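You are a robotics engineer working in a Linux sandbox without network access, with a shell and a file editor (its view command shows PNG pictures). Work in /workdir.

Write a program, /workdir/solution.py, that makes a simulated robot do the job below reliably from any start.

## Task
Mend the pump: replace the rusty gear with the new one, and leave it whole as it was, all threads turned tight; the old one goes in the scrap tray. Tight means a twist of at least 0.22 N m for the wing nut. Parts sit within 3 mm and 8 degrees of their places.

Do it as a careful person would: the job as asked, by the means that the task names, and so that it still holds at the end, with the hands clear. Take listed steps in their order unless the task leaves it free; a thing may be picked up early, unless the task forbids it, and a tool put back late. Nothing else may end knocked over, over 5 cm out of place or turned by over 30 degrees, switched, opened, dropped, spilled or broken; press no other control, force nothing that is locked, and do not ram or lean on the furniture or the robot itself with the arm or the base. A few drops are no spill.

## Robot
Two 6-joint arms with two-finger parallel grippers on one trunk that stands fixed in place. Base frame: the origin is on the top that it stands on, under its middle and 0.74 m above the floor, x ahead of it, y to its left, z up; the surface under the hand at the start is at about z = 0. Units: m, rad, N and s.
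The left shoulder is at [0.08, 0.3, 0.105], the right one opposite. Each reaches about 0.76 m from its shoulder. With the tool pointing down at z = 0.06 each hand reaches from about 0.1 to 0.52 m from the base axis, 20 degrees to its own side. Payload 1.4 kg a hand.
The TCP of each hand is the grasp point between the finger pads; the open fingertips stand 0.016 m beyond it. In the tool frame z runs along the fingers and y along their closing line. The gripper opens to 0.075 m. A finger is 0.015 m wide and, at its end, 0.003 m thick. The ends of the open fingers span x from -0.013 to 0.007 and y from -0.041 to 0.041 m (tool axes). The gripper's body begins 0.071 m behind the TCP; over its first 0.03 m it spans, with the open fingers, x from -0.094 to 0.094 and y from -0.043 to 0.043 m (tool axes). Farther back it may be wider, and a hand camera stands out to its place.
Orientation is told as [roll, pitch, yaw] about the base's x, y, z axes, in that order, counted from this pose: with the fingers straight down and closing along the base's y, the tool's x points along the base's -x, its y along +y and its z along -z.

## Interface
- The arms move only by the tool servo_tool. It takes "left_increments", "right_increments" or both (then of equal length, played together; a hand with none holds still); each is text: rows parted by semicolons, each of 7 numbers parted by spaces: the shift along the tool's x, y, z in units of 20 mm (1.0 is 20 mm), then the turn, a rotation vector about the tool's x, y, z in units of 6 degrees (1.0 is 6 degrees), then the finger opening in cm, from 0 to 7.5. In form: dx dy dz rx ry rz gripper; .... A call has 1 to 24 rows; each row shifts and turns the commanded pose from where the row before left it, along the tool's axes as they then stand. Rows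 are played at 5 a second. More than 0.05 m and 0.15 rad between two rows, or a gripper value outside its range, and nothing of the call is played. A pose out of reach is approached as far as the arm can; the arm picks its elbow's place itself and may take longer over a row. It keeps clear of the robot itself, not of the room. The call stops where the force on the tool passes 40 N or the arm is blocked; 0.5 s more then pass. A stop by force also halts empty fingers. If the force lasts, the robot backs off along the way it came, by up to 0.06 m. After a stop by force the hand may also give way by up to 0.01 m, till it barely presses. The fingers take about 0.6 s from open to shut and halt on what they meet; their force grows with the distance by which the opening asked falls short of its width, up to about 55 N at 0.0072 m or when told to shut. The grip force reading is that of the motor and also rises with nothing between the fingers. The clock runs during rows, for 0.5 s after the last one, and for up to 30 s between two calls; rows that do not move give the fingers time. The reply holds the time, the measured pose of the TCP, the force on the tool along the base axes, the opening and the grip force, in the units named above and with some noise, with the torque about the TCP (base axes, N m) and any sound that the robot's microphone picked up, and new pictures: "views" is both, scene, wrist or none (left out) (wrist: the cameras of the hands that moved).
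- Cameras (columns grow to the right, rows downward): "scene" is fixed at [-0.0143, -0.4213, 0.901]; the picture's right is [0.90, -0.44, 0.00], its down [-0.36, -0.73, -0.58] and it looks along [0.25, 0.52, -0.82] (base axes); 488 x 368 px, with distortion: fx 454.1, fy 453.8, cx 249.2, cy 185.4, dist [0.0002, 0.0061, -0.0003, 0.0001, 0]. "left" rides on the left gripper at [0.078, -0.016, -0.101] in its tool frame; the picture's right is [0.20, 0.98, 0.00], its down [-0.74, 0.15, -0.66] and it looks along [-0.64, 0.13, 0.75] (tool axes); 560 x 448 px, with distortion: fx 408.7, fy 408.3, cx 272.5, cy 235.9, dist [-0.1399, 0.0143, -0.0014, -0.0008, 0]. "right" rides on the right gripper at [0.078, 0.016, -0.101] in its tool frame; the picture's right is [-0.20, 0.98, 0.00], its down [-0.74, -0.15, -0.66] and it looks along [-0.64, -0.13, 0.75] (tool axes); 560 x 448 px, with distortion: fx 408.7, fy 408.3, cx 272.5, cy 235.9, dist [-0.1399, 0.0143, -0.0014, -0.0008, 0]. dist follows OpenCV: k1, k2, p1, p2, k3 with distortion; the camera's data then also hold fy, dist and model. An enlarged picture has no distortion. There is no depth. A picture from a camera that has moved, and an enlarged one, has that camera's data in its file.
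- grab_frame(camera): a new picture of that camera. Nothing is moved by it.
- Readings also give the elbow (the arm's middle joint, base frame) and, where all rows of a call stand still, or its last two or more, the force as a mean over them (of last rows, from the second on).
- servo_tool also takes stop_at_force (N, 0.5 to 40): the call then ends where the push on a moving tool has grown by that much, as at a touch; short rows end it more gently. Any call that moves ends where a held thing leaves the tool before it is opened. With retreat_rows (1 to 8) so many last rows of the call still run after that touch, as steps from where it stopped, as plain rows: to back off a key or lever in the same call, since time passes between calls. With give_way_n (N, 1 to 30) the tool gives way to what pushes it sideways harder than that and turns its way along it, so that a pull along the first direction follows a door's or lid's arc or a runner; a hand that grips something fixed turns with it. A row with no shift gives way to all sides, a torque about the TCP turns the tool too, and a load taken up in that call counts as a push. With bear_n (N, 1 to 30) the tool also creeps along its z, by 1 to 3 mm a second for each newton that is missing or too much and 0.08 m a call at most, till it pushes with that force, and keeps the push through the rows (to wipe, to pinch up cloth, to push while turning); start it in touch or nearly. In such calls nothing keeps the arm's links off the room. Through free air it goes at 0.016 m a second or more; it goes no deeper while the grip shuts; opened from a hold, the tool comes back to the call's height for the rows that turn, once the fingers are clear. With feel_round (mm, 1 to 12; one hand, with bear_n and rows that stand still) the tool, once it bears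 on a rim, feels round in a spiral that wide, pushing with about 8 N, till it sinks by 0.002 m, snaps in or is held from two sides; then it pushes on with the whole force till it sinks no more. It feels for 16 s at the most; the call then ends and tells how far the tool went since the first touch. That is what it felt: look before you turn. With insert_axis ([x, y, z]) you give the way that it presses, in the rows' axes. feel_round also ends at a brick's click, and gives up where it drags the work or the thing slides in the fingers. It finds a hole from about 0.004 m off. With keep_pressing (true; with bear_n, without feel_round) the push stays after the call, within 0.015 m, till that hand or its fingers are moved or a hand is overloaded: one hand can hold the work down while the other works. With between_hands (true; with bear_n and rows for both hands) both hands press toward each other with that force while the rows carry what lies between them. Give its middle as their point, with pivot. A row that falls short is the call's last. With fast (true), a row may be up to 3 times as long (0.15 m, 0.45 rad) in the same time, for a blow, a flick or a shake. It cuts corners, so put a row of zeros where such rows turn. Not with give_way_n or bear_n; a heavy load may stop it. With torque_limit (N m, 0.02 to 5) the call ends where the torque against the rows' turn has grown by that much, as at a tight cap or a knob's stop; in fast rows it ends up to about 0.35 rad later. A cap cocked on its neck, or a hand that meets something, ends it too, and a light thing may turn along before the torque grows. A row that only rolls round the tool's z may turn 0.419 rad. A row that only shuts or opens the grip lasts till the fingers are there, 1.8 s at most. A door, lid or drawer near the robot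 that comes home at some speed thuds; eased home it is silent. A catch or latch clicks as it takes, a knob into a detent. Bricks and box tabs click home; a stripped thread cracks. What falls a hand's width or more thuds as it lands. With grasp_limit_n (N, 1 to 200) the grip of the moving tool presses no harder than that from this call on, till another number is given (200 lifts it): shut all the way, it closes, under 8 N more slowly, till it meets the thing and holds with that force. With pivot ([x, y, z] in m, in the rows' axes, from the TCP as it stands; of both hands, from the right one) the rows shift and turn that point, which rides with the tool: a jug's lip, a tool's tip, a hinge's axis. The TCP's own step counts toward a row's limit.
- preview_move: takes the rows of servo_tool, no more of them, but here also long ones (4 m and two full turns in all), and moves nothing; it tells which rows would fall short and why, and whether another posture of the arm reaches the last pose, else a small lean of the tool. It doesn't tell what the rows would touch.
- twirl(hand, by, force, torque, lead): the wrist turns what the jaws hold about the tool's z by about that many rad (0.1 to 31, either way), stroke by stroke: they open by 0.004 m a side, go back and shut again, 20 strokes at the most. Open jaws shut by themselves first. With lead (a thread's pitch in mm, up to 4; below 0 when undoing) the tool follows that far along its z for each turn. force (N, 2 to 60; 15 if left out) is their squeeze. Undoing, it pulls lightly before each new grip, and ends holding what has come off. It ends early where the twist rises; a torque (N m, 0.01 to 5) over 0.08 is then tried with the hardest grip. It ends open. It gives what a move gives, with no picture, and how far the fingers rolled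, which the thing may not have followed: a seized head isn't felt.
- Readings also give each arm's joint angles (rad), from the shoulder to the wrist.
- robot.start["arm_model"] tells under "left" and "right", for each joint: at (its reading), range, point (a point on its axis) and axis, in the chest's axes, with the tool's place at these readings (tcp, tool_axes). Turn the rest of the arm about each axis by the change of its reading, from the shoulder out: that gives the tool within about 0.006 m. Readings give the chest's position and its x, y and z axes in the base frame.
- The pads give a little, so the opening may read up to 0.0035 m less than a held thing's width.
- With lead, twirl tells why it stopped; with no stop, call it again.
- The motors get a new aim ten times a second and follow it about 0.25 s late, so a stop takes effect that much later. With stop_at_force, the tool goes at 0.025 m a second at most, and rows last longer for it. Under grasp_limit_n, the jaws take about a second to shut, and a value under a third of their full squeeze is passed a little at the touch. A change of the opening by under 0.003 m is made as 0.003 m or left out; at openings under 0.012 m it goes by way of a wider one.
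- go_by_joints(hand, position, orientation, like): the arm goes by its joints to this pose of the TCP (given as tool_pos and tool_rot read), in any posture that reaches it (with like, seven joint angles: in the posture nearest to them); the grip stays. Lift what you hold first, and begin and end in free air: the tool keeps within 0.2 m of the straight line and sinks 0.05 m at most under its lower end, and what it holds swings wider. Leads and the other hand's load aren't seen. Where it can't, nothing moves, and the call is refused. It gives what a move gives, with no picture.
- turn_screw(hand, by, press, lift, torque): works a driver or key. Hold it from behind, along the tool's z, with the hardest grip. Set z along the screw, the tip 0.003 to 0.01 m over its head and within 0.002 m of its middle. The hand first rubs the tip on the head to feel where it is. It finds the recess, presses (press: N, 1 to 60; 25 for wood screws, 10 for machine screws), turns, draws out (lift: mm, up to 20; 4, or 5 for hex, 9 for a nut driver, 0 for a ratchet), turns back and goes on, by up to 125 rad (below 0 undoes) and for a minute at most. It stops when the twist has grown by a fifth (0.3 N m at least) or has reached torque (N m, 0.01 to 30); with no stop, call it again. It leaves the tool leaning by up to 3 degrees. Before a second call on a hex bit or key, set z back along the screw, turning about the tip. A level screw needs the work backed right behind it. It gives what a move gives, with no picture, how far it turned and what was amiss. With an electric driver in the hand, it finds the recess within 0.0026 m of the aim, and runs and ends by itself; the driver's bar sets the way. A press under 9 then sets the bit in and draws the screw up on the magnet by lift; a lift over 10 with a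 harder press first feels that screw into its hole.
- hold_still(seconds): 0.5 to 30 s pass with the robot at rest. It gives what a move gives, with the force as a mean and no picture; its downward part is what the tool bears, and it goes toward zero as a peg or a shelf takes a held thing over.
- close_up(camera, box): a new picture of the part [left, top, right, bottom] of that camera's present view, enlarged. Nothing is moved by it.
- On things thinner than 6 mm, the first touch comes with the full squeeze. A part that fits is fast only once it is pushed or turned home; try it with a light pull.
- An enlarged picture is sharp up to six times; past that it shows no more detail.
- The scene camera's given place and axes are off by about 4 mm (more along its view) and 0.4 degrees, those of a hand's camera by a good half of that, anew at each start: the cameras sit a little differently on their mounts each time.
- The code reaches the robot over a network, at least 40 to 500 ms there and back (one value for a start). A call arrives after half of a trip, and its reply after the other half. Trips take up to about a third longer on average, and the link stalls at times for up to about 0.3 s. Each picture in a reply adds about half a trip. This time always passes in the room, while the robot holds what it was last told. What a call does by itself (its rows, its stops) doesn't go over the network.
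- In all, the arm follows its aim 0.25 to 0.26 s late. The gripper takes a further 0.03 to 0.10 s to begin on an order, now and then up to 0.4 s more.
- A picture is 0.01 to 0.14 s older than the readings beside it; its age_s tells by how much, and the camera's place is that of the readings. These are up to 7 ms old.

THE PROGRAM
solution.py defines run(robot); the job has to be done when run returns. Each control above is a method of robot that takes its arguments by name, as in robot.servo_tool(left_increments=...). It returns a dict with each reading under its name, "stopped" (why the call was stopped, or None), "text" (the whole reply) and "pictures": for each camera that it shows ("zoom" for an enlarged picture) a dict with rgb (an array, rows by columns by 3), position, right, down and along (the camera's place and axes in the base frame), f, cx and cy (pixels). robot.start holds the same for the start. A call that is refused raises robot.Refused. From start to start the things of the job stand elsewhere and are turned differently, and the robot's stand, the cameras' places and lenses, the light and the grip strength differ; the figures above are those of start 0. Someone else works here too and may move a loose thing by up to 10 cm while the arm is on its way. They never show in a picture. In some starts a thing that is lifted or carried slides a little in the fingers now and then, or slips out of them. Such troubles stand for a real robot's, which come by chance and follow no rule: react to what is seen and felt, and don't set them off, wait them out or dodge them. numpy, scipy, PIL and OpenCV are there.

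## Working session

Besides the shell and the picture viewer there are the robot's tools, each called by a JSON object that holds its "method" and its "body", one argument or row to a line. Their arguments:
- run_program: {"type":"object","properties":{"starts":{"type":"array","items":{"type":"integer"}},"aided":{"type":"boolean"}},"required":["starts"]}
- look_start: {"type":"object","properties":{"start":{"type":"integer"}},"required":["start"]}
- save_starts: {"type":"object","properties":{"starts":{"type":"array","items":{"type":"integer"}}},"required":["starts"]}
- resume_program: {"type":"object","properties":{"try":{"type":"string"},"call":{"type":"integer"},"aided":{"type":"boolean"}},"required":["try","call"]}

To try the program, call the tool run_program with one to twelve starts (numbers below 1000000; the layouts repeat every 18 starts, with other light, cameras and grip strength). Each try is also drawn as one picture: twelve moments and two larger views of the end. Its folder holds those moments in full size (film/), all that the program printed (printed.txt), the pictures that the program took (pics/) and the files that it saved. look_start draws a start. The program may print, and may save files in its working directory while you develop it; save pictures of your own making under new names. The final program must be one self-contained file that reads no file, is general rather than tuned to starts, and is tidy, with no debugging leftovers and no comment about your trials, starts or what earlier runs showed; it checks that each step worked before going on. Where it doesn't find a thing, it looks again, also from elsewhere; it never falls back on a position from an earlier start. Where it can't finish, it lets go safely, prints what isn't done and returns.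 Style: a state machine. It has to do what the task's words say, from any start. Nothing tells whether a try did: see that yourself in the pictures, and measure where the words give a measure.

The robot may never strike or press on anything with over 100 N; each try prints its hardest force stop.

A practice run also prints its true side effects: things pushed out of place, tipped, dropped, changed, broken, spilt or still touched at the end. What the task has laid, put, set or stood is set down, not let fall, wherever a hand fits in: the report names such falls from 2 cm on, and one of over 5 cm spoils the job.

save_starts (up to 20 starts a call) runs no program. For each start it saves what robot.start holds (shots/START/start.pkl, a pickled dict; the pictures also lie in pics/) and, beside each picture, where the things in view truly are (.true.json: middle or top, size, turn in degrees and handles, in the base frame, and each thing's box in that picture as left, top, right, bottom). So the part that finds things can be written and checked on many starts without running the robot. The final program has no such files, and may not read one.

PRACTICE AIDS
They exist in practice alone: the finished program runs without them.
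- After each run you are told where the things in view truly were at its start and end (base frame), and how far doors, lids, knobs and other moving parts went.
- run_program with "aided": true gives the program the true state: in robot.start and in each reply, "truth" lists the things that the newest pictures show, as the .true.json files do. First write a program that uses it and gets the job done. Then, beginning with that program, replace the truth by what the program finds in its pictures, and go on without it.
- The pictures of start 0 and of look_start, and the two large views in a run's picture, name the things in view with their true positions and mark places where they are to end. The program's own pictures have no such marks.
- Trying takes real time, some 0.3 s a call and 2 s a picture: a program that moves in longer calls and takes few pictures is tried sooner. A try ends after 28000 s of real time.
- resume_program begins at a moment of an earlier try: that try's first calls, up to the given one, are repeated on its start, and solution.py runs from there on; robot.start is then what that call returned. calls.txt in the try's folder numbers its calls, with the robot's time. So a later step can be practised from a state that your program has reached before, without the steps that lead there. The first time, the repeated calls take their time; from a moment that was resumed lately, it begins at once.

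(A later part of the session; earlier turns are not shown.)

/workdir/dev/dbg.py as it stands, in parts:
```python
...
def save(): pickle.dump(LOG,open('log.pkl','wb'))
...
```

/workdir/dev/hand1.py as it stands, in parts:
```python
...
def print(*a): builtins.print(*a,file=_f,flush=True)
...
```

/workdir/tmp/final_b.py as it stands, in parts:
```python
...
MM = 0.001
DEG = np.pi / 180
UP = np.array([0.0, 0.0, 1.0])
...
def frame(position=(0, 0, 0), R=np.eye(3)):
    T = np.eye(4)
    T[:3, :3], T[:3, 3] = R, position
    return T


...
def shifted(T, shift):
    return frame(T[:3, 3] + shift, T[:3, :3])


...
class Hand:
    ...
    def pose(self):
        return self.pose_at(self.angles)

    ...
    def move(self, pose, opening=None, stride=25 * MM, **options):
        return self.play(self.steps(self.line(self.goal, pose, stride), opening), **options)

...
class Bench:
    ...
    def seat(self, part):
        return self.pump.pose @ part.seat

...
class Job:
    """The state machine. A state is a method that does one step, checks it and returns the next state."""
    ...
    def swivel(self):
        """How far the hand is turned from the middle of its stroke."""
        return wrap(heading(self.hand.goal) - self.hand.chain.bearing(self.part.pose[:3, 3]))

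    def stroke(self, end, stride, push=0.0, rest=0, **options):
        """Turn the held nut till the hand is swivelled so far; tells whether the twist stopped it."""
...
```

View /workdir/tmp/ends036.png

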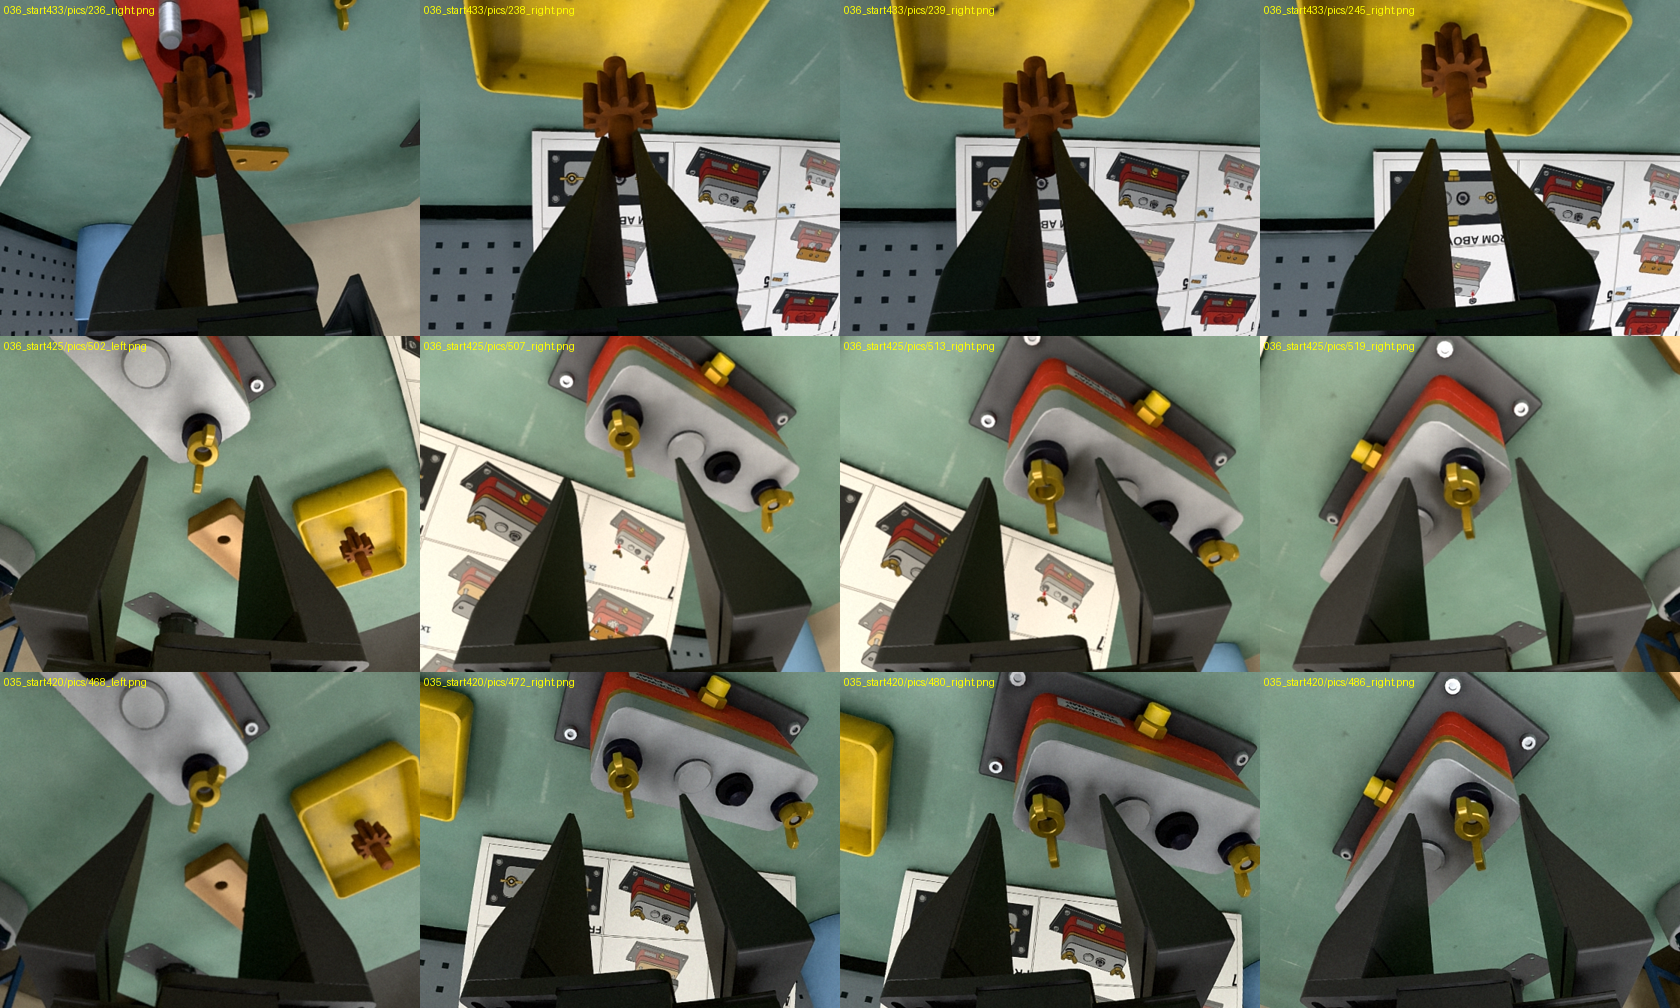

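{"method": "run_program", "body": {
  "starts": [436,437,438,439,440,441,442,443,444,445,446,447]
}}

```text
start 436: the program ran to its end; ended at 1173 s after 475 calls; force stops 0; side effects: none; picture: runs/037_start436/film.png
truly, at the start (base frame, m): drive gear middle [0.34, 0.185, 0.058], turned -90.0 degrees; new gear middle [0.161, 0.139, 0.033], turned 154.0 degrees; wear plate middle [0.34, 0.17, 0.059], turned -90.0 degrees; pump cover middle [0.34, 0.17, 0.077], turned -90.0 degrees; thick washer middle [0.34, 0.232, 0.089], turned -90.0 degrees; thick washer middle [0.34, 0.108, 0.089], turned -90.0 degrees; wing nut middle [0.34, 0.232, 0.104], turned -90.0 degrees; wing nut middle [0.34, 0.108, 0.104], turned -90.0 degrees; scrap top [0.404, -0.135, 0.004], turned -84.0 degrees; pump leaflet middle [0.576, 0.283, 0.133], turned -108.0 degrees; scrap tray middle [0.404, -0.135, 0.018], turned -84.0 degrees; gear block middle [0.26, -0.095, 0.013], turned -90.0 degrees; wiper roll middle [0.64, 0.67, 0.095], turned -90.0 degrees
truly, at the end (base frame, m): drive gear middle [0.34, 0.185, 0.058], turned -90.0 degrees; wear plate middle [0.34, 0.17, 0.059], turned -90.0 degrees; pump cover middle [0.34, 0.17, 0.077], turned -90.0 degrees; thick washer middle [0.34, 0.232, 0.089], turned -92.0 degrees; thick washer middle [0.34, 0.108, 0.089], turned 154.0 degrees; wing nut middle [0.34, 0.232, 0.104], turned 41.0 degrees; wing nut middle [0.34, 0.108, 0.104], turned 22.0 degrees; rusty gear middle [0.405, -0.109, 0.037], turned -33.0 degrees; scrap top [0.405, -0.135, 0.004], turned -84.0 degrees; gear block middle [0.26, -0.095, 0.013], turned -90.0 degrees; scrap tray middle [0.405, -0.135, 0.018], turned -84.0 degrees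; pump leaflet middle [0.576, 0.283, 0.133], turned -108.0 degrees
new gear: it slipped out of the fingers
wing nut: it is not seen between the fingers
wing nut: the wing nut is not where it was
The pump is mended, and the rusty gear is in the scrap tray.

start 437: the program ran to its end; ended at 1151 s after 479 calls; force stops 0; side effects: none; picture: runs/037_start437/film.png
truly, at the start (base frame, m): new gear middle [0.172, 0.055, 0.033], turned 0.0 degrees; wear plate middle [0.29, 0.07, 0.059], turned -90.0 degrees; pump cover middle [0.29, 0.07, 0.077], turned -90.0 degrees; thick washer middle [0.29, 0.132, 0.089], turned -90.0 degrees; thick washer middle [0.29, 0.008, 0.089], turned -90.0 degrees; wing nut middle [0.29, 0.132, 0.104], turned -90.0 degrees; wing nut middle [0.29, 0.008, 0.104], turned -90.0 degrees; scrap top [0.364, -0.15, 0.004], turned -100.0 degrees; pump leaflet middle [0.509, 0.182, 0.133], turned -86.0 degrees; scrap tray middle [0.364, -0.15, 0.018], turned -100.0 degrees; gear block middle [0.21, -0.195, 0.013], turned -90.0 degrees; wiper roll middle [0.59, 0.57, 0.095], turned -90.0 degrees
truly, at the end (base frame, m): drive gear middle [0.29, 0.085, 0.058], turned -90.0 degrees; wear plate middle [0.29, 0.07, 0.059], turned -90.0 degrees; pump cover middle [0.29, 0.07, 0.077], turned -90.0 degrees; thick washer middle [0.29, 0.007, 0.089], turned 134.0 degrees; wing nut middle [0.29, 0.008, 0.104], turned 5.0 degrees; rusty gear middle [0.366, -0.148, 0.037], turned 0.0 degrees; scrap top [0.364, -0.15, 0.004], turned -100.0 degrees; gear block middle [0.21, -0.195, 0.013], turned -90.0 degrees; scrap tray middle [0.364, -0.15, 0.018], turned -100.0 degrees; pump leaflet middle [0.509, 0.182, 0.133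], turned -86.0 degrees; wiper roll middle [0.59, 0.57, 0.095], turned -90.0 degrees
The pump is mended, and the rusty gear is in the scrap tray.

start 438: the program ran to its end; ended at 1254 s after 505 calls; force stops 0; side effects: none; picture: runs/037_start438/film.png
truly, at the start (base frame, m): drive gear middle [0.34, 0.085, 0.058], turned -90.0 degrees; new gear middle [0.435, 0.035, 0.033], turned -17.0 degrees; wear plate middle [0.34, 0.07, 0.059], turned -90.0 degrees; pump cover middle [0.34, 0.07, 0.077], turned -90.0 degrees; thick washer middle [0.34, 0.132, 0.089], turned -90.0 degrees; thick washer middle [0.34, 0.008, 0.089], turned -90.0 degrees; wing nut middle [0.34, 0.132, 0.104], turned -90.0 degrees; wing nut middle [0.34, 0.008, 0.104], turned -90.0 degrees; scrap top [0.414, -0.174, 0.004], turned -95.0 degrees; scrap tray middle [0.414, -0.174, 0.018], turned -95.0 degrees; gear block middle [0.26, -0.195, 0.013], turned -90.0 degrees; pump leaflet middle [0.601, 0.131, 0.133], turned -86.0 degrees; wiper roll middle [0.64, 0.57, 0.095], turned -90.0 degrees
truly, at the end (base frame, m): drive gear middle [0.34, 0.085, 0.058], turned -90.0 degrees; wear plate middle [0.34, 0.07, 0.059], turned -90.0 degrees; pump cover middle [0.34, 0.07, 0.077], turned -90.0 degrees; thick washer middle [0.34, 0.131, 0.089], turned -158.0 degrees; thick washer middle [0.34, 0.008, 0.089], turned 17.0 degrees; wing nut middle [0.34, 0.132, 0.104], turned 27.0 degrees; wing nut middle [0.34, 0.008, 0.104], turned 10.0 degrees; rusty gear middle [0.411, -0.171, 0.037], turned -142.0 degrees; scrap top [0.414, -0.174, 0.004], turned -95.0 degrees; gear block middle [0.26, -0.195, 0.013], turned -90.0 degrees; scrap tray middle [0.414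, -0.174, 0.018], turned -95.0 degrees
The pump is mended, and the rusty gear is in the scrap tray.

start 439: the program ran to its end; ended at 1257 s after 504 calls; force stops 0; side effects: none; picture: runs/037_start439/film.png
truly, at the start (base frame, m): drive gear middle [0.34, 0.135, 0.058], turned -90.0 degrees; new gear middle [0.163, 0.101, 0.033], turned -170.0 degrees; wear plate middle [0.34, 0.12, 0.059], turned -90.0 degrees; pump cover middle [0.34, 0.12, 0.077], turned -90.0 degrees; thick washer middle [0.34, 0.182, 0.089], turned -90.0 degrees; thick washer middle [0.34, 0.058, 0.089], turned -90.0 degrees; wing nut middle [0.34, 0.182, 0.104], turned -90.0 degrees; wing nut middle [0.34, 0.058, 0.104], turned -90.0 degrees; scrap top [0.458, -0.167, 0.004], turned -67.0 degrees; scrap tray middle [0.458, -0.167, 0.018], turned -67.0 degrees; pump leaflet middle [0.54, 0.162, 0.133], turned -87.0 degrees; gear block middle [0.26, -0.145, 0.013], turned -90.0 degrees; wiper roll middle [0.64, 0.62, 0.095], turned -90.0 degrees
truly, at the end (base frame, m): drive gear middle [0.34, 0.135, 0.058], turned -90.0 degrees; wear plate middle [0.34, 0.12, 0.059], turned -90.0 degrees; pump cover middle [0.34, 0.12, 0.077], turned -90.0 degrees; thick washer middle [0.339, 0.182, 0.089], turned -175.0 degrees; thick washer middle [0.34, 0.058, 0.089], turned 123.0 degrees; wing nut middle [0.34, 0.182, 0.104], turned -27.0 degrees; wing nut middle [0.34, 0.058, 0.104], turned 113.0 degrees; gear block middle [0.26, -0.145, 0.013], turned -90.0 degrees; scrap tray middle [0.46, -0.166, 0.018], turned -67.0 degrees; pump leaflet middle [0.54, 0.162, 0.133], turned -87.0 degrees
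wear plate: the wear plate is not where it was
wear plate: the hand has no clear way
The pump is mended, and the rusty gear is in the scrap tray.

start 440: the program ran to its end; ended at 1173 s after 471 calls; force stops 0; side effects: none; picture: runs/037_start440/film.png
truly, at the start (base frame, m): drive gear middle [0.34, 0.135, 0.058], turned -90.0 degrees; new gear middle [0.22, 0.186, 0.033], turned -95.0 degrees; wear plate middle [0.34, 0.12, 0.059], turned -90.0 degrees; pump cover middle [0.34, 0.12, 0.077], turned -90.0 degrees; thick washer middle [0.34, 0.182, 0.089], turned -90.0 degrees; thick washer middle [0.34, 0.058, 0.089], turned -90.0 degrees; wing nut middle [0.34, 0.182, 0.104], turned -90.0 degrees; wing nut middle [0.34, 0.058, 0.104], turned -90.0 degrees; scrap top [0.453, -0.137, 0.004], turned -56.0 degrees; pump leaflet middle [0.58, 0.214, 0.133], turned -84.0 degrees; scrap tray middle [0.453, -0.137, 0.018], turned -56.0 degrees; gear block middle [0.26, -0.145, 0.013], turned -90.0 degrees; wiper roll middle [0.64, 0.62, 0.095], turned -90.0 degrees
truly, at the end (base frame, m): drive gear middle [0.34, 0.135, 0.058], turned -90.0 degrees; wear plate middle [0.34, 0.12, 0.059], turned -90.0 degrees; pump cover middle [0.34, 0.12, 0.077], turned -90.0 degrees; thick washer middle [0.341, 0.182, 0.089], turned -99.0 degrees; thick washer middle [0.34, 0.058, 0.089], turned -86.0 degrees; wing nut middle [0.34, 0.182, 0.104], turned 37.0 degrees; wing nut middle [0.34, 0.058, 0.104], turned 14.0 degrees; rusty gear middle [0.455, -0.137, 0.037], turned -141.0 degrees; scrap top [0.454, -0.136, 0.004], turned -56.0 degrees; gear block middle [0.26, -0.145, 0.013], turned -90.0 degrees; scrap tray middle [0.454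, -0.136, 0.018], turned -56.0 degrees; pump leaflet middle [0.58, 0.214, 0.133], turned -84.0 degrees
The pump is mended, and the rusty gear is in the scrap tray.

start 441: the program ran to its end; ended at 1155 s after 465 calls; force stops 0; side effects: none; picture: runs/037_start441/film.png
truly, at the start (base frame, m): drive gear middle [0.24, 0.135, 0.058], turned -90.0 degrees; new gear middle [0.348, 0.054, 0.033], turned 14.0 degrees; wear plate middle [0.24, 0.12, 0.059], turned -90.0 degrees; pump cover middle [0.24, 0.12, 0.077], turned -90.0 degrees; thick washer middle [0.24, 0.182, 0.089], turned -90.0 degrees; thick washer middle [0.24, 0.058, 0.089], turned -90.0 degrees; wing nut middle [0.24, 0.182, 0.104], turned -90.0 degrees; wing nut middle [0.24, 0.058, 0.104], turned -90.0 degrees; scrap top [0.295, -0.116, 0.004], turned -78.0 degrees; pump leaflet middle [0.499, 0.2, 0.133], turned -86.0 degrees; scrap tray middle [0.295, -0.116, 0.018], turned -78.0 degrees; gear block middle [0.16, -0.145, 0.013], turned -90.0 degrees; wiper roll middle [0.54, 0.62, 0.095], turned -90.0 degrees
truly, at the end (base frame, m): drive gear middle [0.24, 0.135, 0.058], turned -90.0 degrees; wear plate middle [0.24, 0.12, 0.059], turned -90.0 degrees; pump cover middle [0.24, 0.12, 0.077], turned -90.0 degrees; thick washer middle [0.24, 0.182, 0.089], turned 141.0 degrees; thick washer middle [0.24, 0.058, 0.089], turned -44.0 degrees; wing nut middle [0.24, 0.182, 0.104], turned 35.0 degrees; wing nut middle [0.24, 0.058, 0.104], turned 6.0 degrees; rusty gear middle [0.288, -0.092, 0.037], turned -41.0 degrees; scrap top [0.295, -0.116, 0.004], turned -78.0 degrees; gear block middle [0.16, -0.145, 0.013], turned -90.0 degrees; scrap tray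 middle [0.295, -0.116, 0.018], turned -78.0 degrees; pump leaflet middle [0.499, 0.2, 0.133], turned -86.0 degrees
The pump is mended, and the rusty gear is in the scrap tray.

start 442: the program ran to its end; ended at 1172 s after 450 calls; force stops 0; side effects: none; picture: runs/037_start442/film.png
truly, at the start (base frame, m): drive gear middle [0.34, 0.185, 0.058], turned -90.0 degrees; new gear middle [0.175, 0.214, 0.033], turned 41.0 degrees; wear plate middle [0.34, 0.17, 0.059], turned -90.0 degrees; pump cover middle [0.34, 0.17, 0.077], turned -90.0 degrees; thick washer middle [0.34, 0.232, 0.089], turned -90.0 degrees; thick washer middle [0.34, 0.108, 0.089], turned -90.0 degrees; wing nut middle [0.34, 0.232, 0.104], turned -90.0 degrees; wing nut middle [0.34, 0.108, 0.104], turned -90.0 degrees; scrap top [0.383, -0.095, 0.004], turned -96.0 degrees; scrap tray middle [0.383, -0.095, 0.018], turned -96.0 degrees; pump leaflet middle [0.613, 0.163, 0.133], turned -96.0 degrees; gear block middle [0.26, -0.095, 0.013], turned -90.0 degrees; wiper roll middle [0.64, 0.67, 0.095], turned -90.0 degrees
truly, at the end (base frame, m): drive gear middle [0.34, 0.185, 0.058], turned -90.0 degrees; wear plate middle [0.34, 0.17, 0.059], turned -90.0 degrees; pump cover middle [0.34, 0.17, 0.077], turned -90.0 degrees; thick washer middle [0.341, 0.232, 0.089], turned -92.0 degrees; thick washer middle [0.341, 0.108, 0.089], turned -75.0 degrees; wing nut middle [0.34, 0.232, 0.104], turned 40.0 degrees; wing nut middle [0.34, 0.108, 0.104], turned 21.0 degrees; rusty gear middle [0.388, -0.071, 0.037], turned -33.0 degrees; scrap top [0.383, -0.095, 0.004], turned -96.0 degrees; gear block middle [0.26, -0.095, 0.013], turned -90.0 degrees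; scrap tray middle [0.383, -0.095, 0.018], turned -96.0 degrees
wear plate: the wear plate is not where it was
The pump is mended, and the rusty gear is in the scrap tray.

start 443: the program ran to its end; ended at 1324 s after 513 calls; force stops 0; side effects: none; picture: runs/037_start443/film.png
truly, at the start (base frame, m): drive gear middle [0.34, 0.085, 0.058], turned -90.0 degrees; new gear middle [0.202, -0.006, 0.033], turned 131.0 degrees; wear plate middle [0.34, 0.07, 0.059], turned -90.0 degrees; pump cover middle [0.34, 0.07, 0.077], turned -90.0 degrees; thick washer middle [0.34, 0.132, 0.089], turned -90.0 degrees; thick washer middle [0.34, 0.008, 0.089], turned -90.0 degrees; wing nut middle [0.34, 0.132, 0.104], turned -90.0 degrees; wing nut middle [0.34, 0.008, 0.104], turned -90.0 degrees; scrap top [0.379, -0.235, 0.004], turned -100.0 degrees; scrap tray middle [0.379, -0.235, 0.018], turned -100.0 degrees; gear block middle [0.26, -0.195, 0.013], turned -90.0 degrees; pump leaflet middle [0.568, -0.015, 0.133], turned -90.0 degrees; wiper roll middle [0.64, 0.57, 0.095], turned -90.0 degrees
truly, at the end (base frame, m): drive gear middle [0.34, 0.085, 0.058], turned -90.0 degrees; wear plate middle [0.34, 0.07, 0.059], turned -90.0 degrees; pump cover middle [0.34, 0.07, 0.077], turned -90.0 degrees; thick washer middle [0.34, 0.132, 0.089], turned -95.0 degrees; thick washer middle [0.34, 0.007, 0.089], turned -92.0 degrees; wing nut middle [0.34, 0.132, 0.104], turned 23.0 degrees; wing nut middle [0.34, 0.008, 0.104], turned -78.0 degrees; rusty gear middle [0.373, -0.237, 0.037], turned -153.0 degrees; scrap top [0.379, -0.234, 0.004], turned -100.0 degrees; gear block middle [0.26, -0.195, 0.013], turned -90.0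 degrees; scrap tray middle [0.379, -0.234, 0.018], turned -100.0 degrees
new gear: the new gear is not where it was
The pump is mended, and the rusty gear is in the scrap tray.

start 444: the program ran to its end; ended at 1220 s after 477 calls; force stops 0; side effects: none; picture: runs/037_start444/film.png
truly, at the start (base frame, m): drive gear middle [0.34, 0.035, 0.058], turned -90.0 degrees; new gear middle [0.37, -0.225, 0.033], turned 119.0 degrees; wear plate middle [0.34, 0.02, 0.059], turned -90.0 degrees; pump cover middle [0.34, 0.02, 0.077], turned -90.0 degrees; thick washer middle [0.34, 0.082, 0.089], turned -90.0 degrees; wing nut middle [0.34, 0.082, 0.104], turned -90.0 degrees; wing nut middle [0.34, -0.042, 0.104], turned -90.0 degrees; scrap top [0.165, 0.014, 0.004], turned 122.0 degrees; gear block middle [0.26, -0.245, 0.013], turned -90.0 degrees; pump leaflet middle [0.55, 0.137, 0.133], turned -82.0 degrees; wiper roll middle [0.64, 0.52, 0.095], turned -90.0 degrees; scrap tray middle [0.165, 0.014, 0.018], turned 122.0 degrees
truly, at the end (base frame, m): drive gear middle [0.34, 0.035, 0.058], turned -90.0 degrees; wear plate middle [0.34, 0.02, 0.059], turned -90.0 degrees; pump cover middle [0.34, 0.02, 0.077], turned -90.0 degrees; thick washer middle [0.34, 0.082, 0.089], turned -103.0 degrees; thick washer middle [0.341, -0.042, 0.089], turned -94.0 degrees; wing nut middle [0.34, 0.082, 0.104], turned 27.0 degrees; gear block middle [0.26, -0.245, 0.013], turned -90.0 degrees; scrap tray middle [0.165, 0.014, 0.018], turned 122.0 degrees; pump leaflet middle [0.55, 0.137, 0.133], turned -82.0 degrees
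The pump is mended, and the rusty gear is in the scrap tray.

start 445: the program ran to its end; ended at 1205 s after 530 calls; force stops 0; side effects: none; picture: runs/037_start445/film.png
truly, at the start (base frame, m): drive gear middle [0.336, 0.067, 0.058], turned -135.0 degrees; new gear middle [0.429, 0.023, 0.033], turned -29.0 degrees; wear plate middle [0.325, 0.057, 0.059], turned -135.0 degrees; pump cover middle [0.325, 0.057, 0.077], turned -135.0 degrees; thick washer middle [0.369, 0.1, 0.089], turned -135.0 degrees; thick washer middle [0.281, 0.013, 0.089], turned -135.0 degrees; wing nut middle [0.369, 0.1, 0.104], turned -135.0 degrees; wing nut middle [0.281, 0.013, 0.104], turned -135.0 degrees; scrap top [0.256, -0.12, 0.004], turned -4.0 degrees; scrap tray middle [0.256, -0.12, 0.018], turned -4.0 degrees; pump leaflet middle [0.534, -0.145, 0.133], turned -135.0 degrees; gear block middle [0.081, -0.074, 0.013], turned -135.0 degrees
truly, at the end (base frame, m): drive gear middle [0.336, 0.067, 0.058], turned -135.0 degrees; wear plate middle [0.325, 0.057, 0.059], turned -135.0 degrees; pump cover middle [0.325, 0.057, 0.077], turned -135.0 degrees; thick washer middle [0.37, 0.1, 0.089], turned -133.0 degrees; thick washer middle [0.281, 0.013, 0.089], turned -133.0 degrees; wing nut middle [0.369, 0.1, 0.104], turned 24.0 degrees; wing nut middle [0.281, 0.013, 0.104], turned 4.0 degrees; rusty gear middle [0.254, -0.124, 0.037], turned -49.0 degrees; scrap top [0.256, -0.12, 0.004], turned -4.0 degrees; scrap tray middle [0.256, -0.12, 0.018], turned -4.0 degrees; gear block middle [0.081, -0.074, 0.013], turned -135.0 degrees; pump leaflet middle [0.534, -0.145, 0.133], turned -135.0 degrees
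wear plate: the wear plate is not where it was
The pump is mended, and the rusty gear is in the scrap tray.

start 446: the program ran to its end; ended at 1225 s after 467 calls; force stops 0; side effects: none; picture: runs/037_start446/film.png
truly, at the start (base frame, m): drive gear middle [0.29, 0.085, 0.058], turned -90.0 degrees; new gear middle [0.297, -0.082, 0.033], turned 160.0 degrees; wear plate middle [0.29, 0.07, 0.059], turned -90.0 degrees; pump cover middle [0.29, 0.07, 0.077], turned -90.0 degrees; thick washer middle [0.29, 0.132, 0.089], turned -90.0 degrees; thick washer middle [0.29, 0.008, 0.089], turned -90.0 degrees; wing nut middle [0.29, 0.132, 0.104], turned -90.0 degrees; wing nut middle [0.29, 0.008, 0.104], turned -90.0 degrees; scrap top [0.353, -0.206, 0.004], turned -92.0 degrees; pump leaflet middle [0.482, 0.18, 0.133], turned -88.0 degrees; scrap tray middle [0.353, -0.206, 0.018], turned -92.0 degrees; gear block middle [0.21, -0.195, 0.013], turned -90.0 degrees; wiper roll middle [0.59, 0.57, 0.095], turned -90.0 degrees
truly, at the end (base frame, m): drive gear middle [0.29, 0.085, 0.058], turned -90.0 degrees; wear plate middle [0.29, 0.07, 0.059], turned -90.0 degrees; pump cover middle [0.29, 0.07, 0.077], turned -90.0 degrees; thick washer middle [0.291, 0.132, 0.089], turned -61.0 degrees; thick washer middle [0.29, 0.008, 0.089], turned 146.0 degrees; wing nut middle [0.29, 0.132, 0.104], turned 29.0 degrees; wing nut middle [0.29, 0.008, 0.104], turned 3.0 degrees; rusty gear middle [0.346, -0.212, 0.037], turned -148.0 degrees; scrap top [0.356, -0.206, 0.004], turned -92.0 degrees; gear block middle [0.21, -0.195, 0.013], turned -90.0 degrees; scrap tray middle [0.356, -0.206, 0.018], turned -92.0 degrees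; pump leaflet middle [0.482, 0.18, 0.133], turned -88.0 degrees; wiper roll middle [0.59, 0.57, 0.095], turned -90.0 degrees
The pump is mended, and the rusty gear is in the scrap tray.

start 447: the program ran to its end; ended at 1287 s after 512 calls; force stops 0; side effects: none; picture: runs/037_start447/film.png
truly, at the start (base frame, m): drive gear middle [0.34, 0.135, 0.058], turned -90.0 degrees; new gear middle [0.093, 0.064, 0.033], turned 132.0 degrees; wear plate middle [0.34, 0.12, 0.059], turned -90.0 degrees; pump cover middle [0.34, 0.12, 0.077], turned -90.0 degrees; thick washer middle [0.34, 0.182, 0.089], turned -90.0 degrees; thick washer middle [0.34, 0.058, 0.089], turned -90.0 degrees; wing nut middle [0.34, 0.182, 0.104], turned -90.0 degrees; wing nut middle [0.34, 0.058, 0.104], turned -90.0 degrees; scrap top [0.441, -0.138, 0.004], turned -111.0 degrees; pump leaflet middle [0.558, 0.209, 0.133], turned -103.0 degrees; scrap tray middle [0.441, -0.138, 0.018], turned -111.0 degrees; gear block middle [0.26, -0.145, 0.013], turned -90.0 degrees; wiper roll middle [0.64, 0.62, 0.095], turned -90.0 degrees
truly, at the end (base frame, m): drive gear middle [0.34, 0.135, 0.058], turned -91.0 degrees; wear plate middle [0.34, 0.12, 0.059], turned -90.0 degrees; pump cover middle [0.34, 0.12, 0.077], turned -90.0 degrees; thick washer middle [0.341, 0.182, 0.089], turned -98.0 degrees; thick washer middle [0.34, 0.058, 0.089], turned -97.0 degrees; wing nut middle [0.34, 0.182, 0.104], turned 34.0 degrees; wing nut middle [0.34, 0.058, 0.104], turned 20.0 degrees; rusty gear middle [0.448, -0.137, 0.037], turned -140.0 degrees; scrap top [0.441, -0.138, 0.004], turned -111.0 degrees; gear block middle [0.26, -0.145, 0.013],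 turned -90.0 degrees; scrap tray middle [0.441, -0.138, 0.018], turned -111.0 degrees; pump leaflet middle [0.558, 0.209, 0.133], turned -103.0 degrees
wear plate: it slipped out of the fingers
wear plate: it slipped out of the fingers
wear plate: it slipped out of the fingers
The pump is mended, and the rusty gear is in the scrap tray.
```

```bash
cd /workdir && ls runs/037_start439/pics/*.png | tail -32 | xargs -n1 basename | tr '\n' ' '; python3 - <<'E'
import glob
from PIL import Image, ImageDraw
fs=[]
for s in (437,439,444):
    a=sorted(glob.glob(f'runs/037_start{s}/pics/*.png'))
    fs+=[a[-9],a[-6],a[-3],a[-2]]
W=Image.new('RGB',(4*420,3*336))
for i,f in enumerate(fs):
    im=Image.open(f).convert('RGB').resize((420,336)); ImageDraw.Draw(im).text((4,4),f[5:],fill=(255,255,0)); W.paste(im,(i%4*420,i//4*336))
W.save('tmp/ends037.png')
E
```

```text
356_left.png 360_left.png 369_left.png 370_left.png 372_left.png 374_left.png 376_left.png 377_left.png 382_left.png 390_left.png 392_left.png 393_left.png 397_left.png 402_left.png 404_left.png 409_left.png 422_left.png 423_left.png 427_left.png 432_left.png 472_left.png 475_right.png 476_right.png 480_right.png 486_right.png 487_right.png 492_right.png 504_right.png 508_left.png 511_left.png 518_left.png 556_left.png 
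```

View /workdir/tmp/ends037.png

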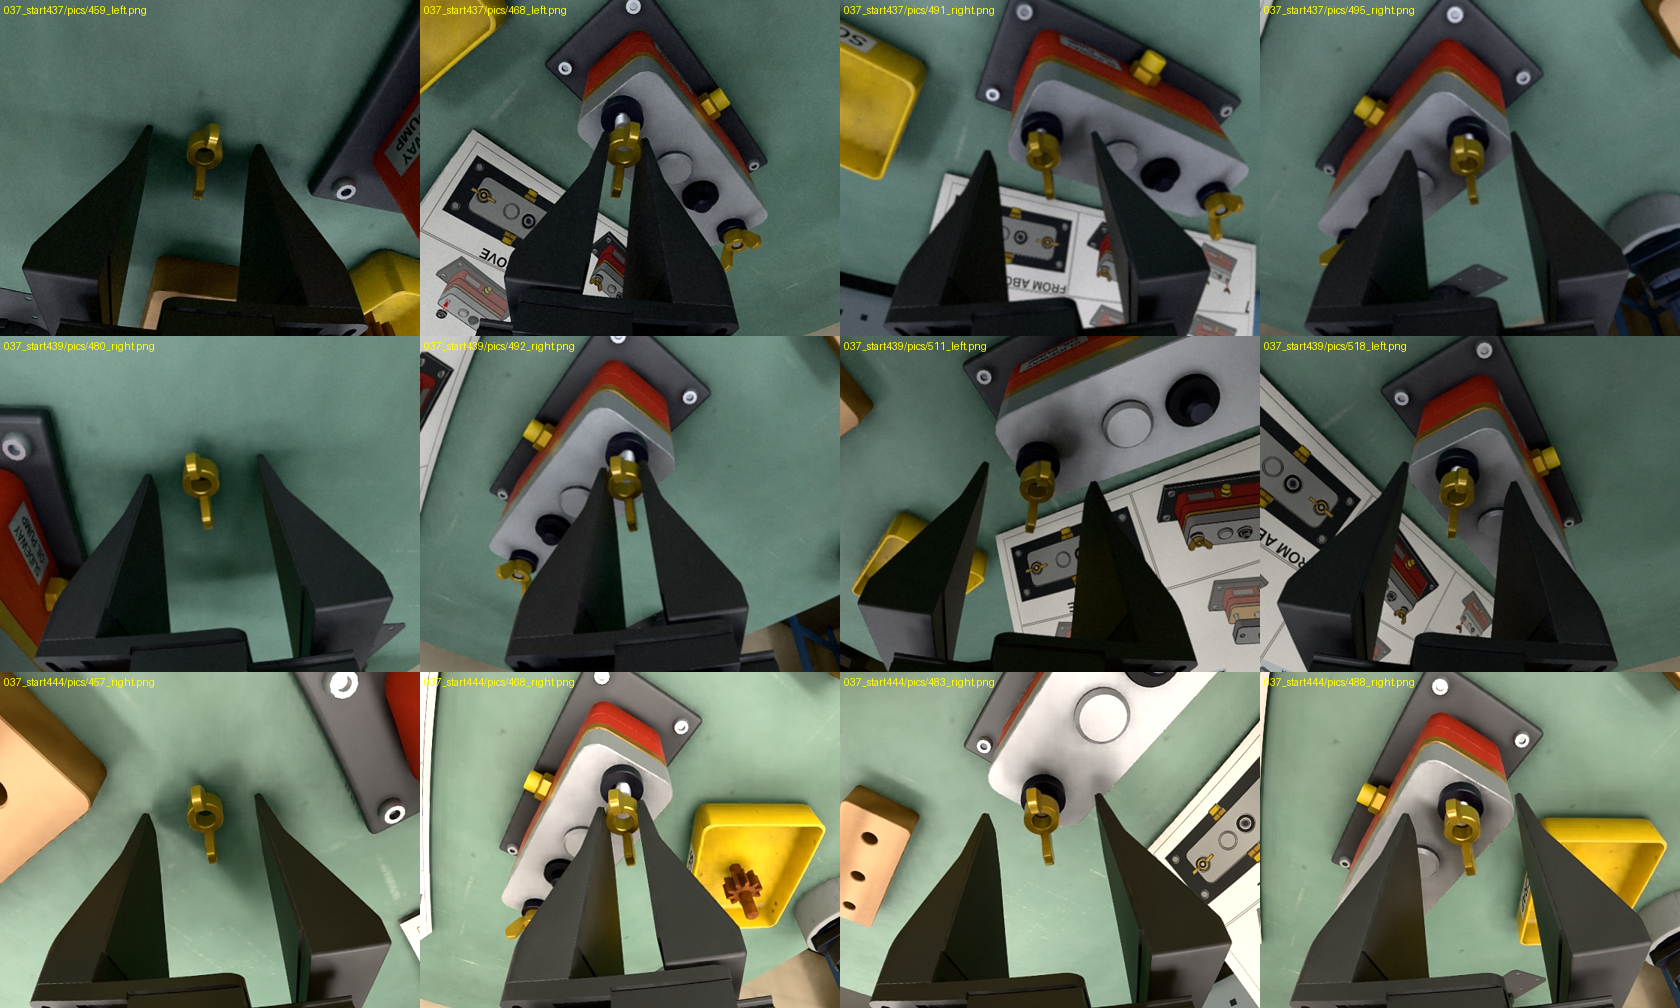

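```bash
cd /workdir && python3 - <<'E'
import glob
from PIL import Image, ImageDraw
p='runs/037_start439/pics/'
fs=[p+n+'.png' for n in ('397_left','402_left','404_left','409_left','422_left','423_left','472_left','556_left')]
r=[f for f in sorted(glob.glob(p+'*right.png')) if int(f.split('/')[-1][:3])<400]
fs+=[r[-1]]+[sorted(glob.glob(f'runs/037_start{s}/pics/*.png'))[-1] for s in (437,444)]+[p+'504_right.png']
W=Image.new('RGB',(4*420,3*336))
for i,f in enumerate(fs):
    im=Image.open(f).convert('RGB').resize((420,336)); ImageDraw.Draw(im).text((4,4),f[5:],fill=(255,255,0)); W.paste(im,(i%4*420,i//4*336))
W.save('tmp/ends037b.png')
E
sed -n 345,430p runs/037_start439/calls.txt | tr '\n' ';' | cut -c1-3000
```

```text
345 858.5 s servo_tool;346 861.1 s servo_tool;347 864.6 s servo_tool;348 865.4 s servo_tool;349 865.5 s grab_frame;350 866.5 s servo_tool;351 867.4 s servo_tool;352 868.2 s servo_tool;353 870.0 s servo_tool;354 872.0 s servo_tool;355 878.6 s servo_tool;356 879.8 s servo_tool;357 881.5 s servo_tool;358 882.4 s servo_tool;359 883.2 s servo_tool;360 884.0 s servo_tool;361 884.1 s grab_frame;362 885.8 s servo_tool;363 886.6 s servo_tool;364 887.5 s servo_tool;365 889.2 s servo_tool;366 890.4 s servo_tool;367 895.8 s servo_tool;368 896.7 s servo_tool;369 897.9 s servo_tool;370 899.1 s servo_tool;371 899.9 s servo_tool;372 900.7 s servo_tool;373 901.9 s servo_tool;374 903.4 s servo_tool;375 907.4 s servo_tool;376 909.3 s servo_tool;377 912.3 s servo_tool;378 912.4 s grab_frame;379 914.4 s servo_tool;380 915.3 s servo_tool;381 916.1 s servo_tool;382 918.0 s servo_tool;383 921.1 s servo_tool;384 922.2 s servo_tool;385 923.4 s servo_tool;386 926.4 s servo_tool;387 930.6 s servo_tool;388 933.4 s servo_tool;389 938.4 s servo_tool;390 941.2 s servo_tool;391 945.7 s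 servo_tool;392 948.5 s servo_tool;393 953.3 s servo_tool;394 956.1 s servo_tool;395 960.7 s servo_tool;396 963.5 s servo_tool;397 968.1 s servo_tool;398 970.9 s servo_tool;399 975.5 s servo_tool;400 981.7 s servo_tool;401 986.3 s servo_tool;402 992.5 s servo_tool;403 996.9 s servo_tool;404 1002.8 s servo_tool;405 1007.4 s servo_tool;406 1013.6 s servo_tool;407 1018.2 s servo_tool;408 1022.9 s servo_tool;409 1024.3 s servo_tool;410 1025.7 s servo_tool;411 1027.2 s servo_tool;412 1028.6 s servo_tool;413 1030.0 s servo_tool;414 1031.4 s servo_tool;415 1032.9 s servo_tool;416 1034.3 s servo_tool;417 1035.7 s servo_tool;418 1037.1 s servo_tool;419 1038.0 s servo_tool;420 1039.2 s servo_tool;421 1040.6 s servo_tool;422 1047.6 s servo_tool;423 1054.0 s servo_tool;424 1056.4 s servo_tool;425 1058.6 s servo_tool;426 1059.7 s servo_tool;427 1060.5 s servo_tool;428 1063.8 s servo_tool;429 1063.8 s grab_frame;430 1064.9 s servo_tool;
```

View /workdir/tmp/ends037b.png

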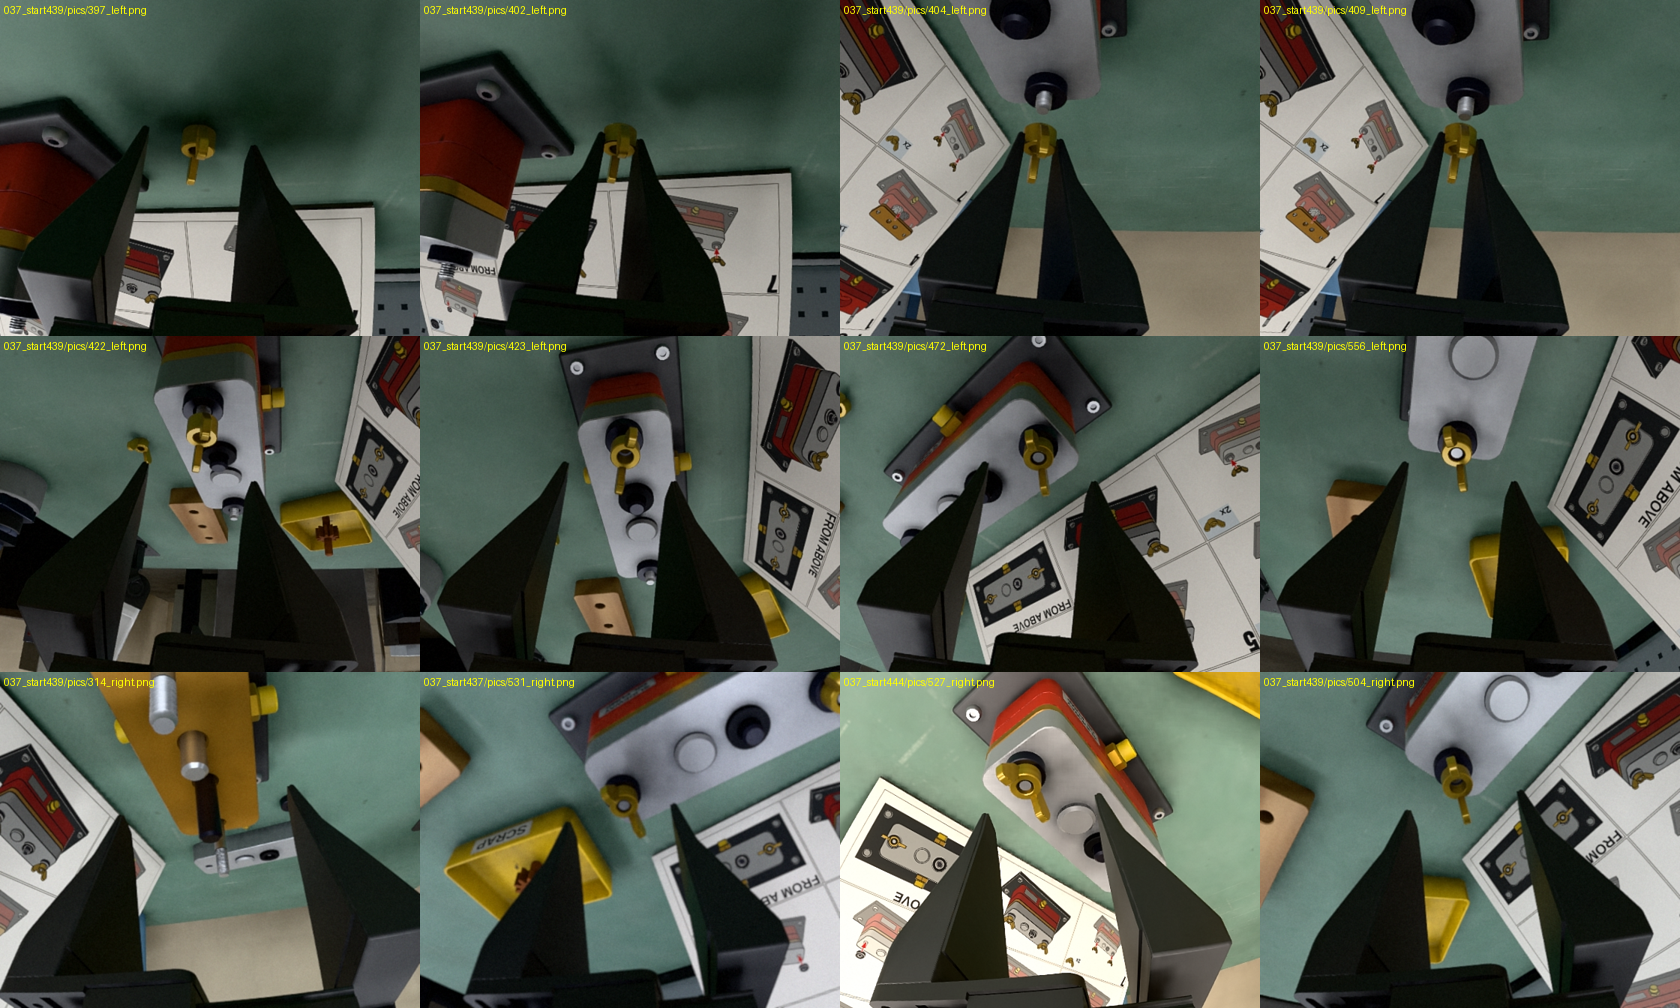

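```bash
cd /workdir && cmp solution.py tmp/final_b.py && tail -2 runs/037_start439/calls.txt && sed -n 1,60p src/e_hand.py && cat dev/dbg.py | head -60
```

```text
503 1254.5 s servo_tool
504 1256.8 s servo_tool


WIDE, PADS, ROOM = 75 * MM, (0, 0, 11 * MM), 0.05


class Hand:
    """An arm with its gripper and camera. It takes and gives true poses, and learns what its readings are off by.

    errors holds six joint offsets, a shift of the base, a shift of the tool, and what is left at this posture.
    dead_ends holds the postures to which no clear way was found.
    """
    LOCAL = spread(0.9, 0.3)

    def __init__(self, robot, side):
        self.robot, self.side = robot, side
        self.chain = Chain(robot.start, side)
        self.errors, self.read, self.dead_ends = np.zeros(18), None, []
        self.note(robot.start)
        self.aim, self.trim, self.sag, self.opening = self.read, np.zeros(6), 0.0, min(self.width, WIDE)
        self.mount = measure_mount(robot.start['pictures'][side], self.read, self.width)
        joints, shifts = np.multiply((1, 0.9, 0.7, 2.2, 1.7, 3), DEG), np.multiply((8, 8, 3, 1.3, 1, 1), MM)
        roots = np.diag(np.r_[joints, shifts, np.zeros(6)])
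        roots[6:9, :6] = -self.slopes()[:3, :6] @ roots[:6, :6]
        self.doubt = roots @ roots.T
        self.doubt[12:, 12:] = self.LOCAL
        self.errors[8:10] = -2 * MM, -1.9 * MM

    def note(self, reply):
        def value(name):
            return np.array(reply[self.side + '_' + name])
        before = self.read
        self.read = frame(value('tool_pos'), Rotation.from_euler('xyz', value('tool_rot')).as_matrix() @ FINGERS_DOWN)
        self.angles = self.chain.solve(self.read)
        if self.angles is None:
            self.angles = value('joint angles')[self.chain.joints]
        self.width, self.force, self.torque = float(value('width')), value('force'), value('ft_torque')
        self.stopped, self.picture = reply.get('stopped'), reply.get('pictures', {}).get(self.side)
        self.touched = "on the row's line" in (self.stopped or '')
        if before is not None:
            way = gap(before, self.read)
            kept = 0.9 * np.exp(-norm(way[:3]) / 0.15 - norm(way[3:]) / 1.5)
            self.errors[12:] *= kept
            self.doubt[12:] *= kept
            self.doubt[:, 12:] *= kept
            self.doubt[12:, 12:] += (1 - kept ** 2) * self.LOCAL

    def pose_at(self, angles):
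        T = self.chain.forward(angles + self.errors[:6])[0]
        T = shifted(T, self.errors[6:9] + T[:3, :3] @ self.errors[9:12])
        return nudged(T, self.errors[12:], T[:3, 3])

    @property
    def pose(self):
        return self.pose_at(self.angles)

    @property
    def aimed(self):
        """The joint angles that the arm was last sent to."""
        angles = self.chain.solve(nudged(self.aim, -self.trim, self.aim[:3, 3]))
        return self.angles if angles is None else angles


import pickle, builtins, time, traceback
np.set_printoptions(precision=4, suppress=True, linewidth=170)
LOG=[]; _f=open('log.txt','w'); JOB=[None]; NCALL=[0]
def log(*a): builtins.print(*a,file=_f,flush=True)
def save(): pickle.dump(LOG,open('log.pkl','wb'))
def mmd(v): return '['+' '.join('%.1f'%x for x in np.asarray(v)*([1e3]*3+[1/DEG]*3)[:len(v)])+']'
def show(T): return '%s y%.1f t%.1f'%(mmd(T[:3,3]),yaw_of(T)/DEG,np.arccos(abs(T[2,2]).clip(0,1))/DEG)
class Spy:
    def __init__(s,robot): s.r=robot; s.start=robot.start; s.Refused=robot.Refused; s.last=robot.start; s.truth=robot.start.get('truth') or []; s.first={t['name']:t for t in s.truth}
    def __getattr__(s,name):
        def call(**kw):
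            NCALL[0]+=1; r=getattr(s.r,name)(**kw); s.last=r
            if 'truth' in r:
                s.truth=r['truth']
                for t in s.truth: s.first.setdefault(t['name'],t)
            return r
        return call
NAMES={'washer':'thick washer','cover':'pump cover'}
def truth_of(part):
    j=JOB[0]; R=j.robot; c=R.first.get('pump cover')
    if c is None or part is None or j.bench.pump.pose is None: return ''
    P=flat(*c['centre'][:2],0,c['yaw']*DEG); D=j.bench.pump.pose@inv(P)
    ts=[t for t in R.truth if t['name']==NAMES.get(part.name,part.name) or (part.name=='rusty gear' and t['name'] in('old gear','rusty gear','worn gear'))]
    ref=part.pose if part.pose is not None else (part.failures or [None])[-1]
    if not ts or ref is None: return ''
    m=apply(ref,part.middle); t=min(ts,key=lambda t:norm(apply(D,t['centre'])-m))
    dy=wrap(t['yaw']*DEG+yaw_of(D)-yaw_of(ref),part.period or 1e-9)/DEG
    return 'TRUE-est%s dy%.0f tilt%s/%.0f'%(mmd(apply(D,t['centre'])-m),dy,t['tilt'],tilt_of(ref)/DEG)
_play=Hand.play
def play(s,steps,look=False,**kw):
    o={k[:4]:v for k,v in kw.items() if k!='insert_axis'}; r=_play(s,steps,look,**kw); L=s.robot.last
    extra=[l for l in L['text'].split('\n') if not l.startswith(('t:','left_','right_','chest','left joints','right joints','stopped in','head pan'))]
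    why=(r or '').replace('stopped in row ','@').replace('the force on the tool changed by as much as was asked','force').replace('(left hand): ','').replace('(right hand): ','').split('; the comm')[0]
    log(' #%d %s t%.0f n%d'%(NCALL[0],s.side[0],L['t'],len(steps)),show(s.pose@frame(R=FINGERS_DOWN)),'lag'+mmd(gap(s.goal,s.pose)[:3]),'F%s Tz%.2f'%(mmd(s.force/1e3),s.torque[2]),'w%.1f/%.0f'%(s.width*1e3,s.opening*1e3),o or '',why[:120],*[e[:200] for e in extra])
    return r
Hand.play=play
_snap=Hand.snapshot
def snap(s):
    v=_snap(s); j=JOB[0]
    if not(LOG and LOG[-1].get('raw') is s.picture):
        if LOG: LOG[-1].pop('raw',None)
        p=dict(s.picture); p['rgb']=cv2.imencode('.png',p['rgb'])[1]
        LOG.append(dict(call=NCALL[0],side=s.side,raw=s.picture,picture=p,pose=s.pose,read=s.read,width=s.width,mount=s.mount,truth=s.robot.truth,state=j.state,
            things=[(t.pose,getattr(t,'place',None)) for t in (j.bench.pump,j.bench.tray,*j.bench.parts)],part=j.bench.parts.index(j.part) if j.part else None,fits=[]))
    return v
Hand.snapshot=snap
_refine=refine; LAST=[]
def refine(*a,**k):
    f=_refine(*a,**k); LAST.append(f); del LAST[:-6]; return f
def fs(f): return '%.2f/%d'%(f.score,f.edges)
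_sight=Hand.sight
def sight(s,*a,**k):
    T=s.pose; ok=_sight(s,*a,**k); LOG[-1]['pose']=s.pose; log('    sight',ok,fs(LAST[-1]),mmd(gap(T,s.pose))); return ok
Hand.sight=sight
QUIET=[0]
def wrapspot(_spot):
    def spot(s,view,pose,*a,**k):
        QUIET[0]+=1; f=_spot(s,view,pose,*a,**k); QUIET[0]-=1
```

```bash
cd /workdir && cat > tmp/probe.py <<'E'


class Probe(Job):
    def survey(self):
        Job.survey(self)
        b = self.bench
        b.old.place, b.old.pose = 'tray', shifted(b.tray.pose, UP * 4 * MM)
        b.new.place, b.new.pose = 'pump', b.seat(b.new)
        return self.choose

    def tighten(self):
        nut, hand = self.part, self.hand
        start = self.swivel(); out = []
        for _ in range(12):
            self.stroke(self.swivel() - 3 * DEG, 0.1, rest=3)
            out.append((round((start - self.swivel()) / DEG), float(hand.torque[2])))
            if hand.torque[2] > 0.33:
                break
        print(hand.side, np.round(nut.pose[:3, 3], 3), 'deg, twist:', out)
        self.bench.tight.add(nut)
        self.move.goal = frame(self.bench.seat(nut)[:3, 3], nut.pose[:3, :3])
        return self.release


def run(robot):
    Probe(robot).run()
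E
cat tmp/final_b.py tmp/probe.py > solution.py && python3 -m py_compile solution.py
```

```text
(no output)
```

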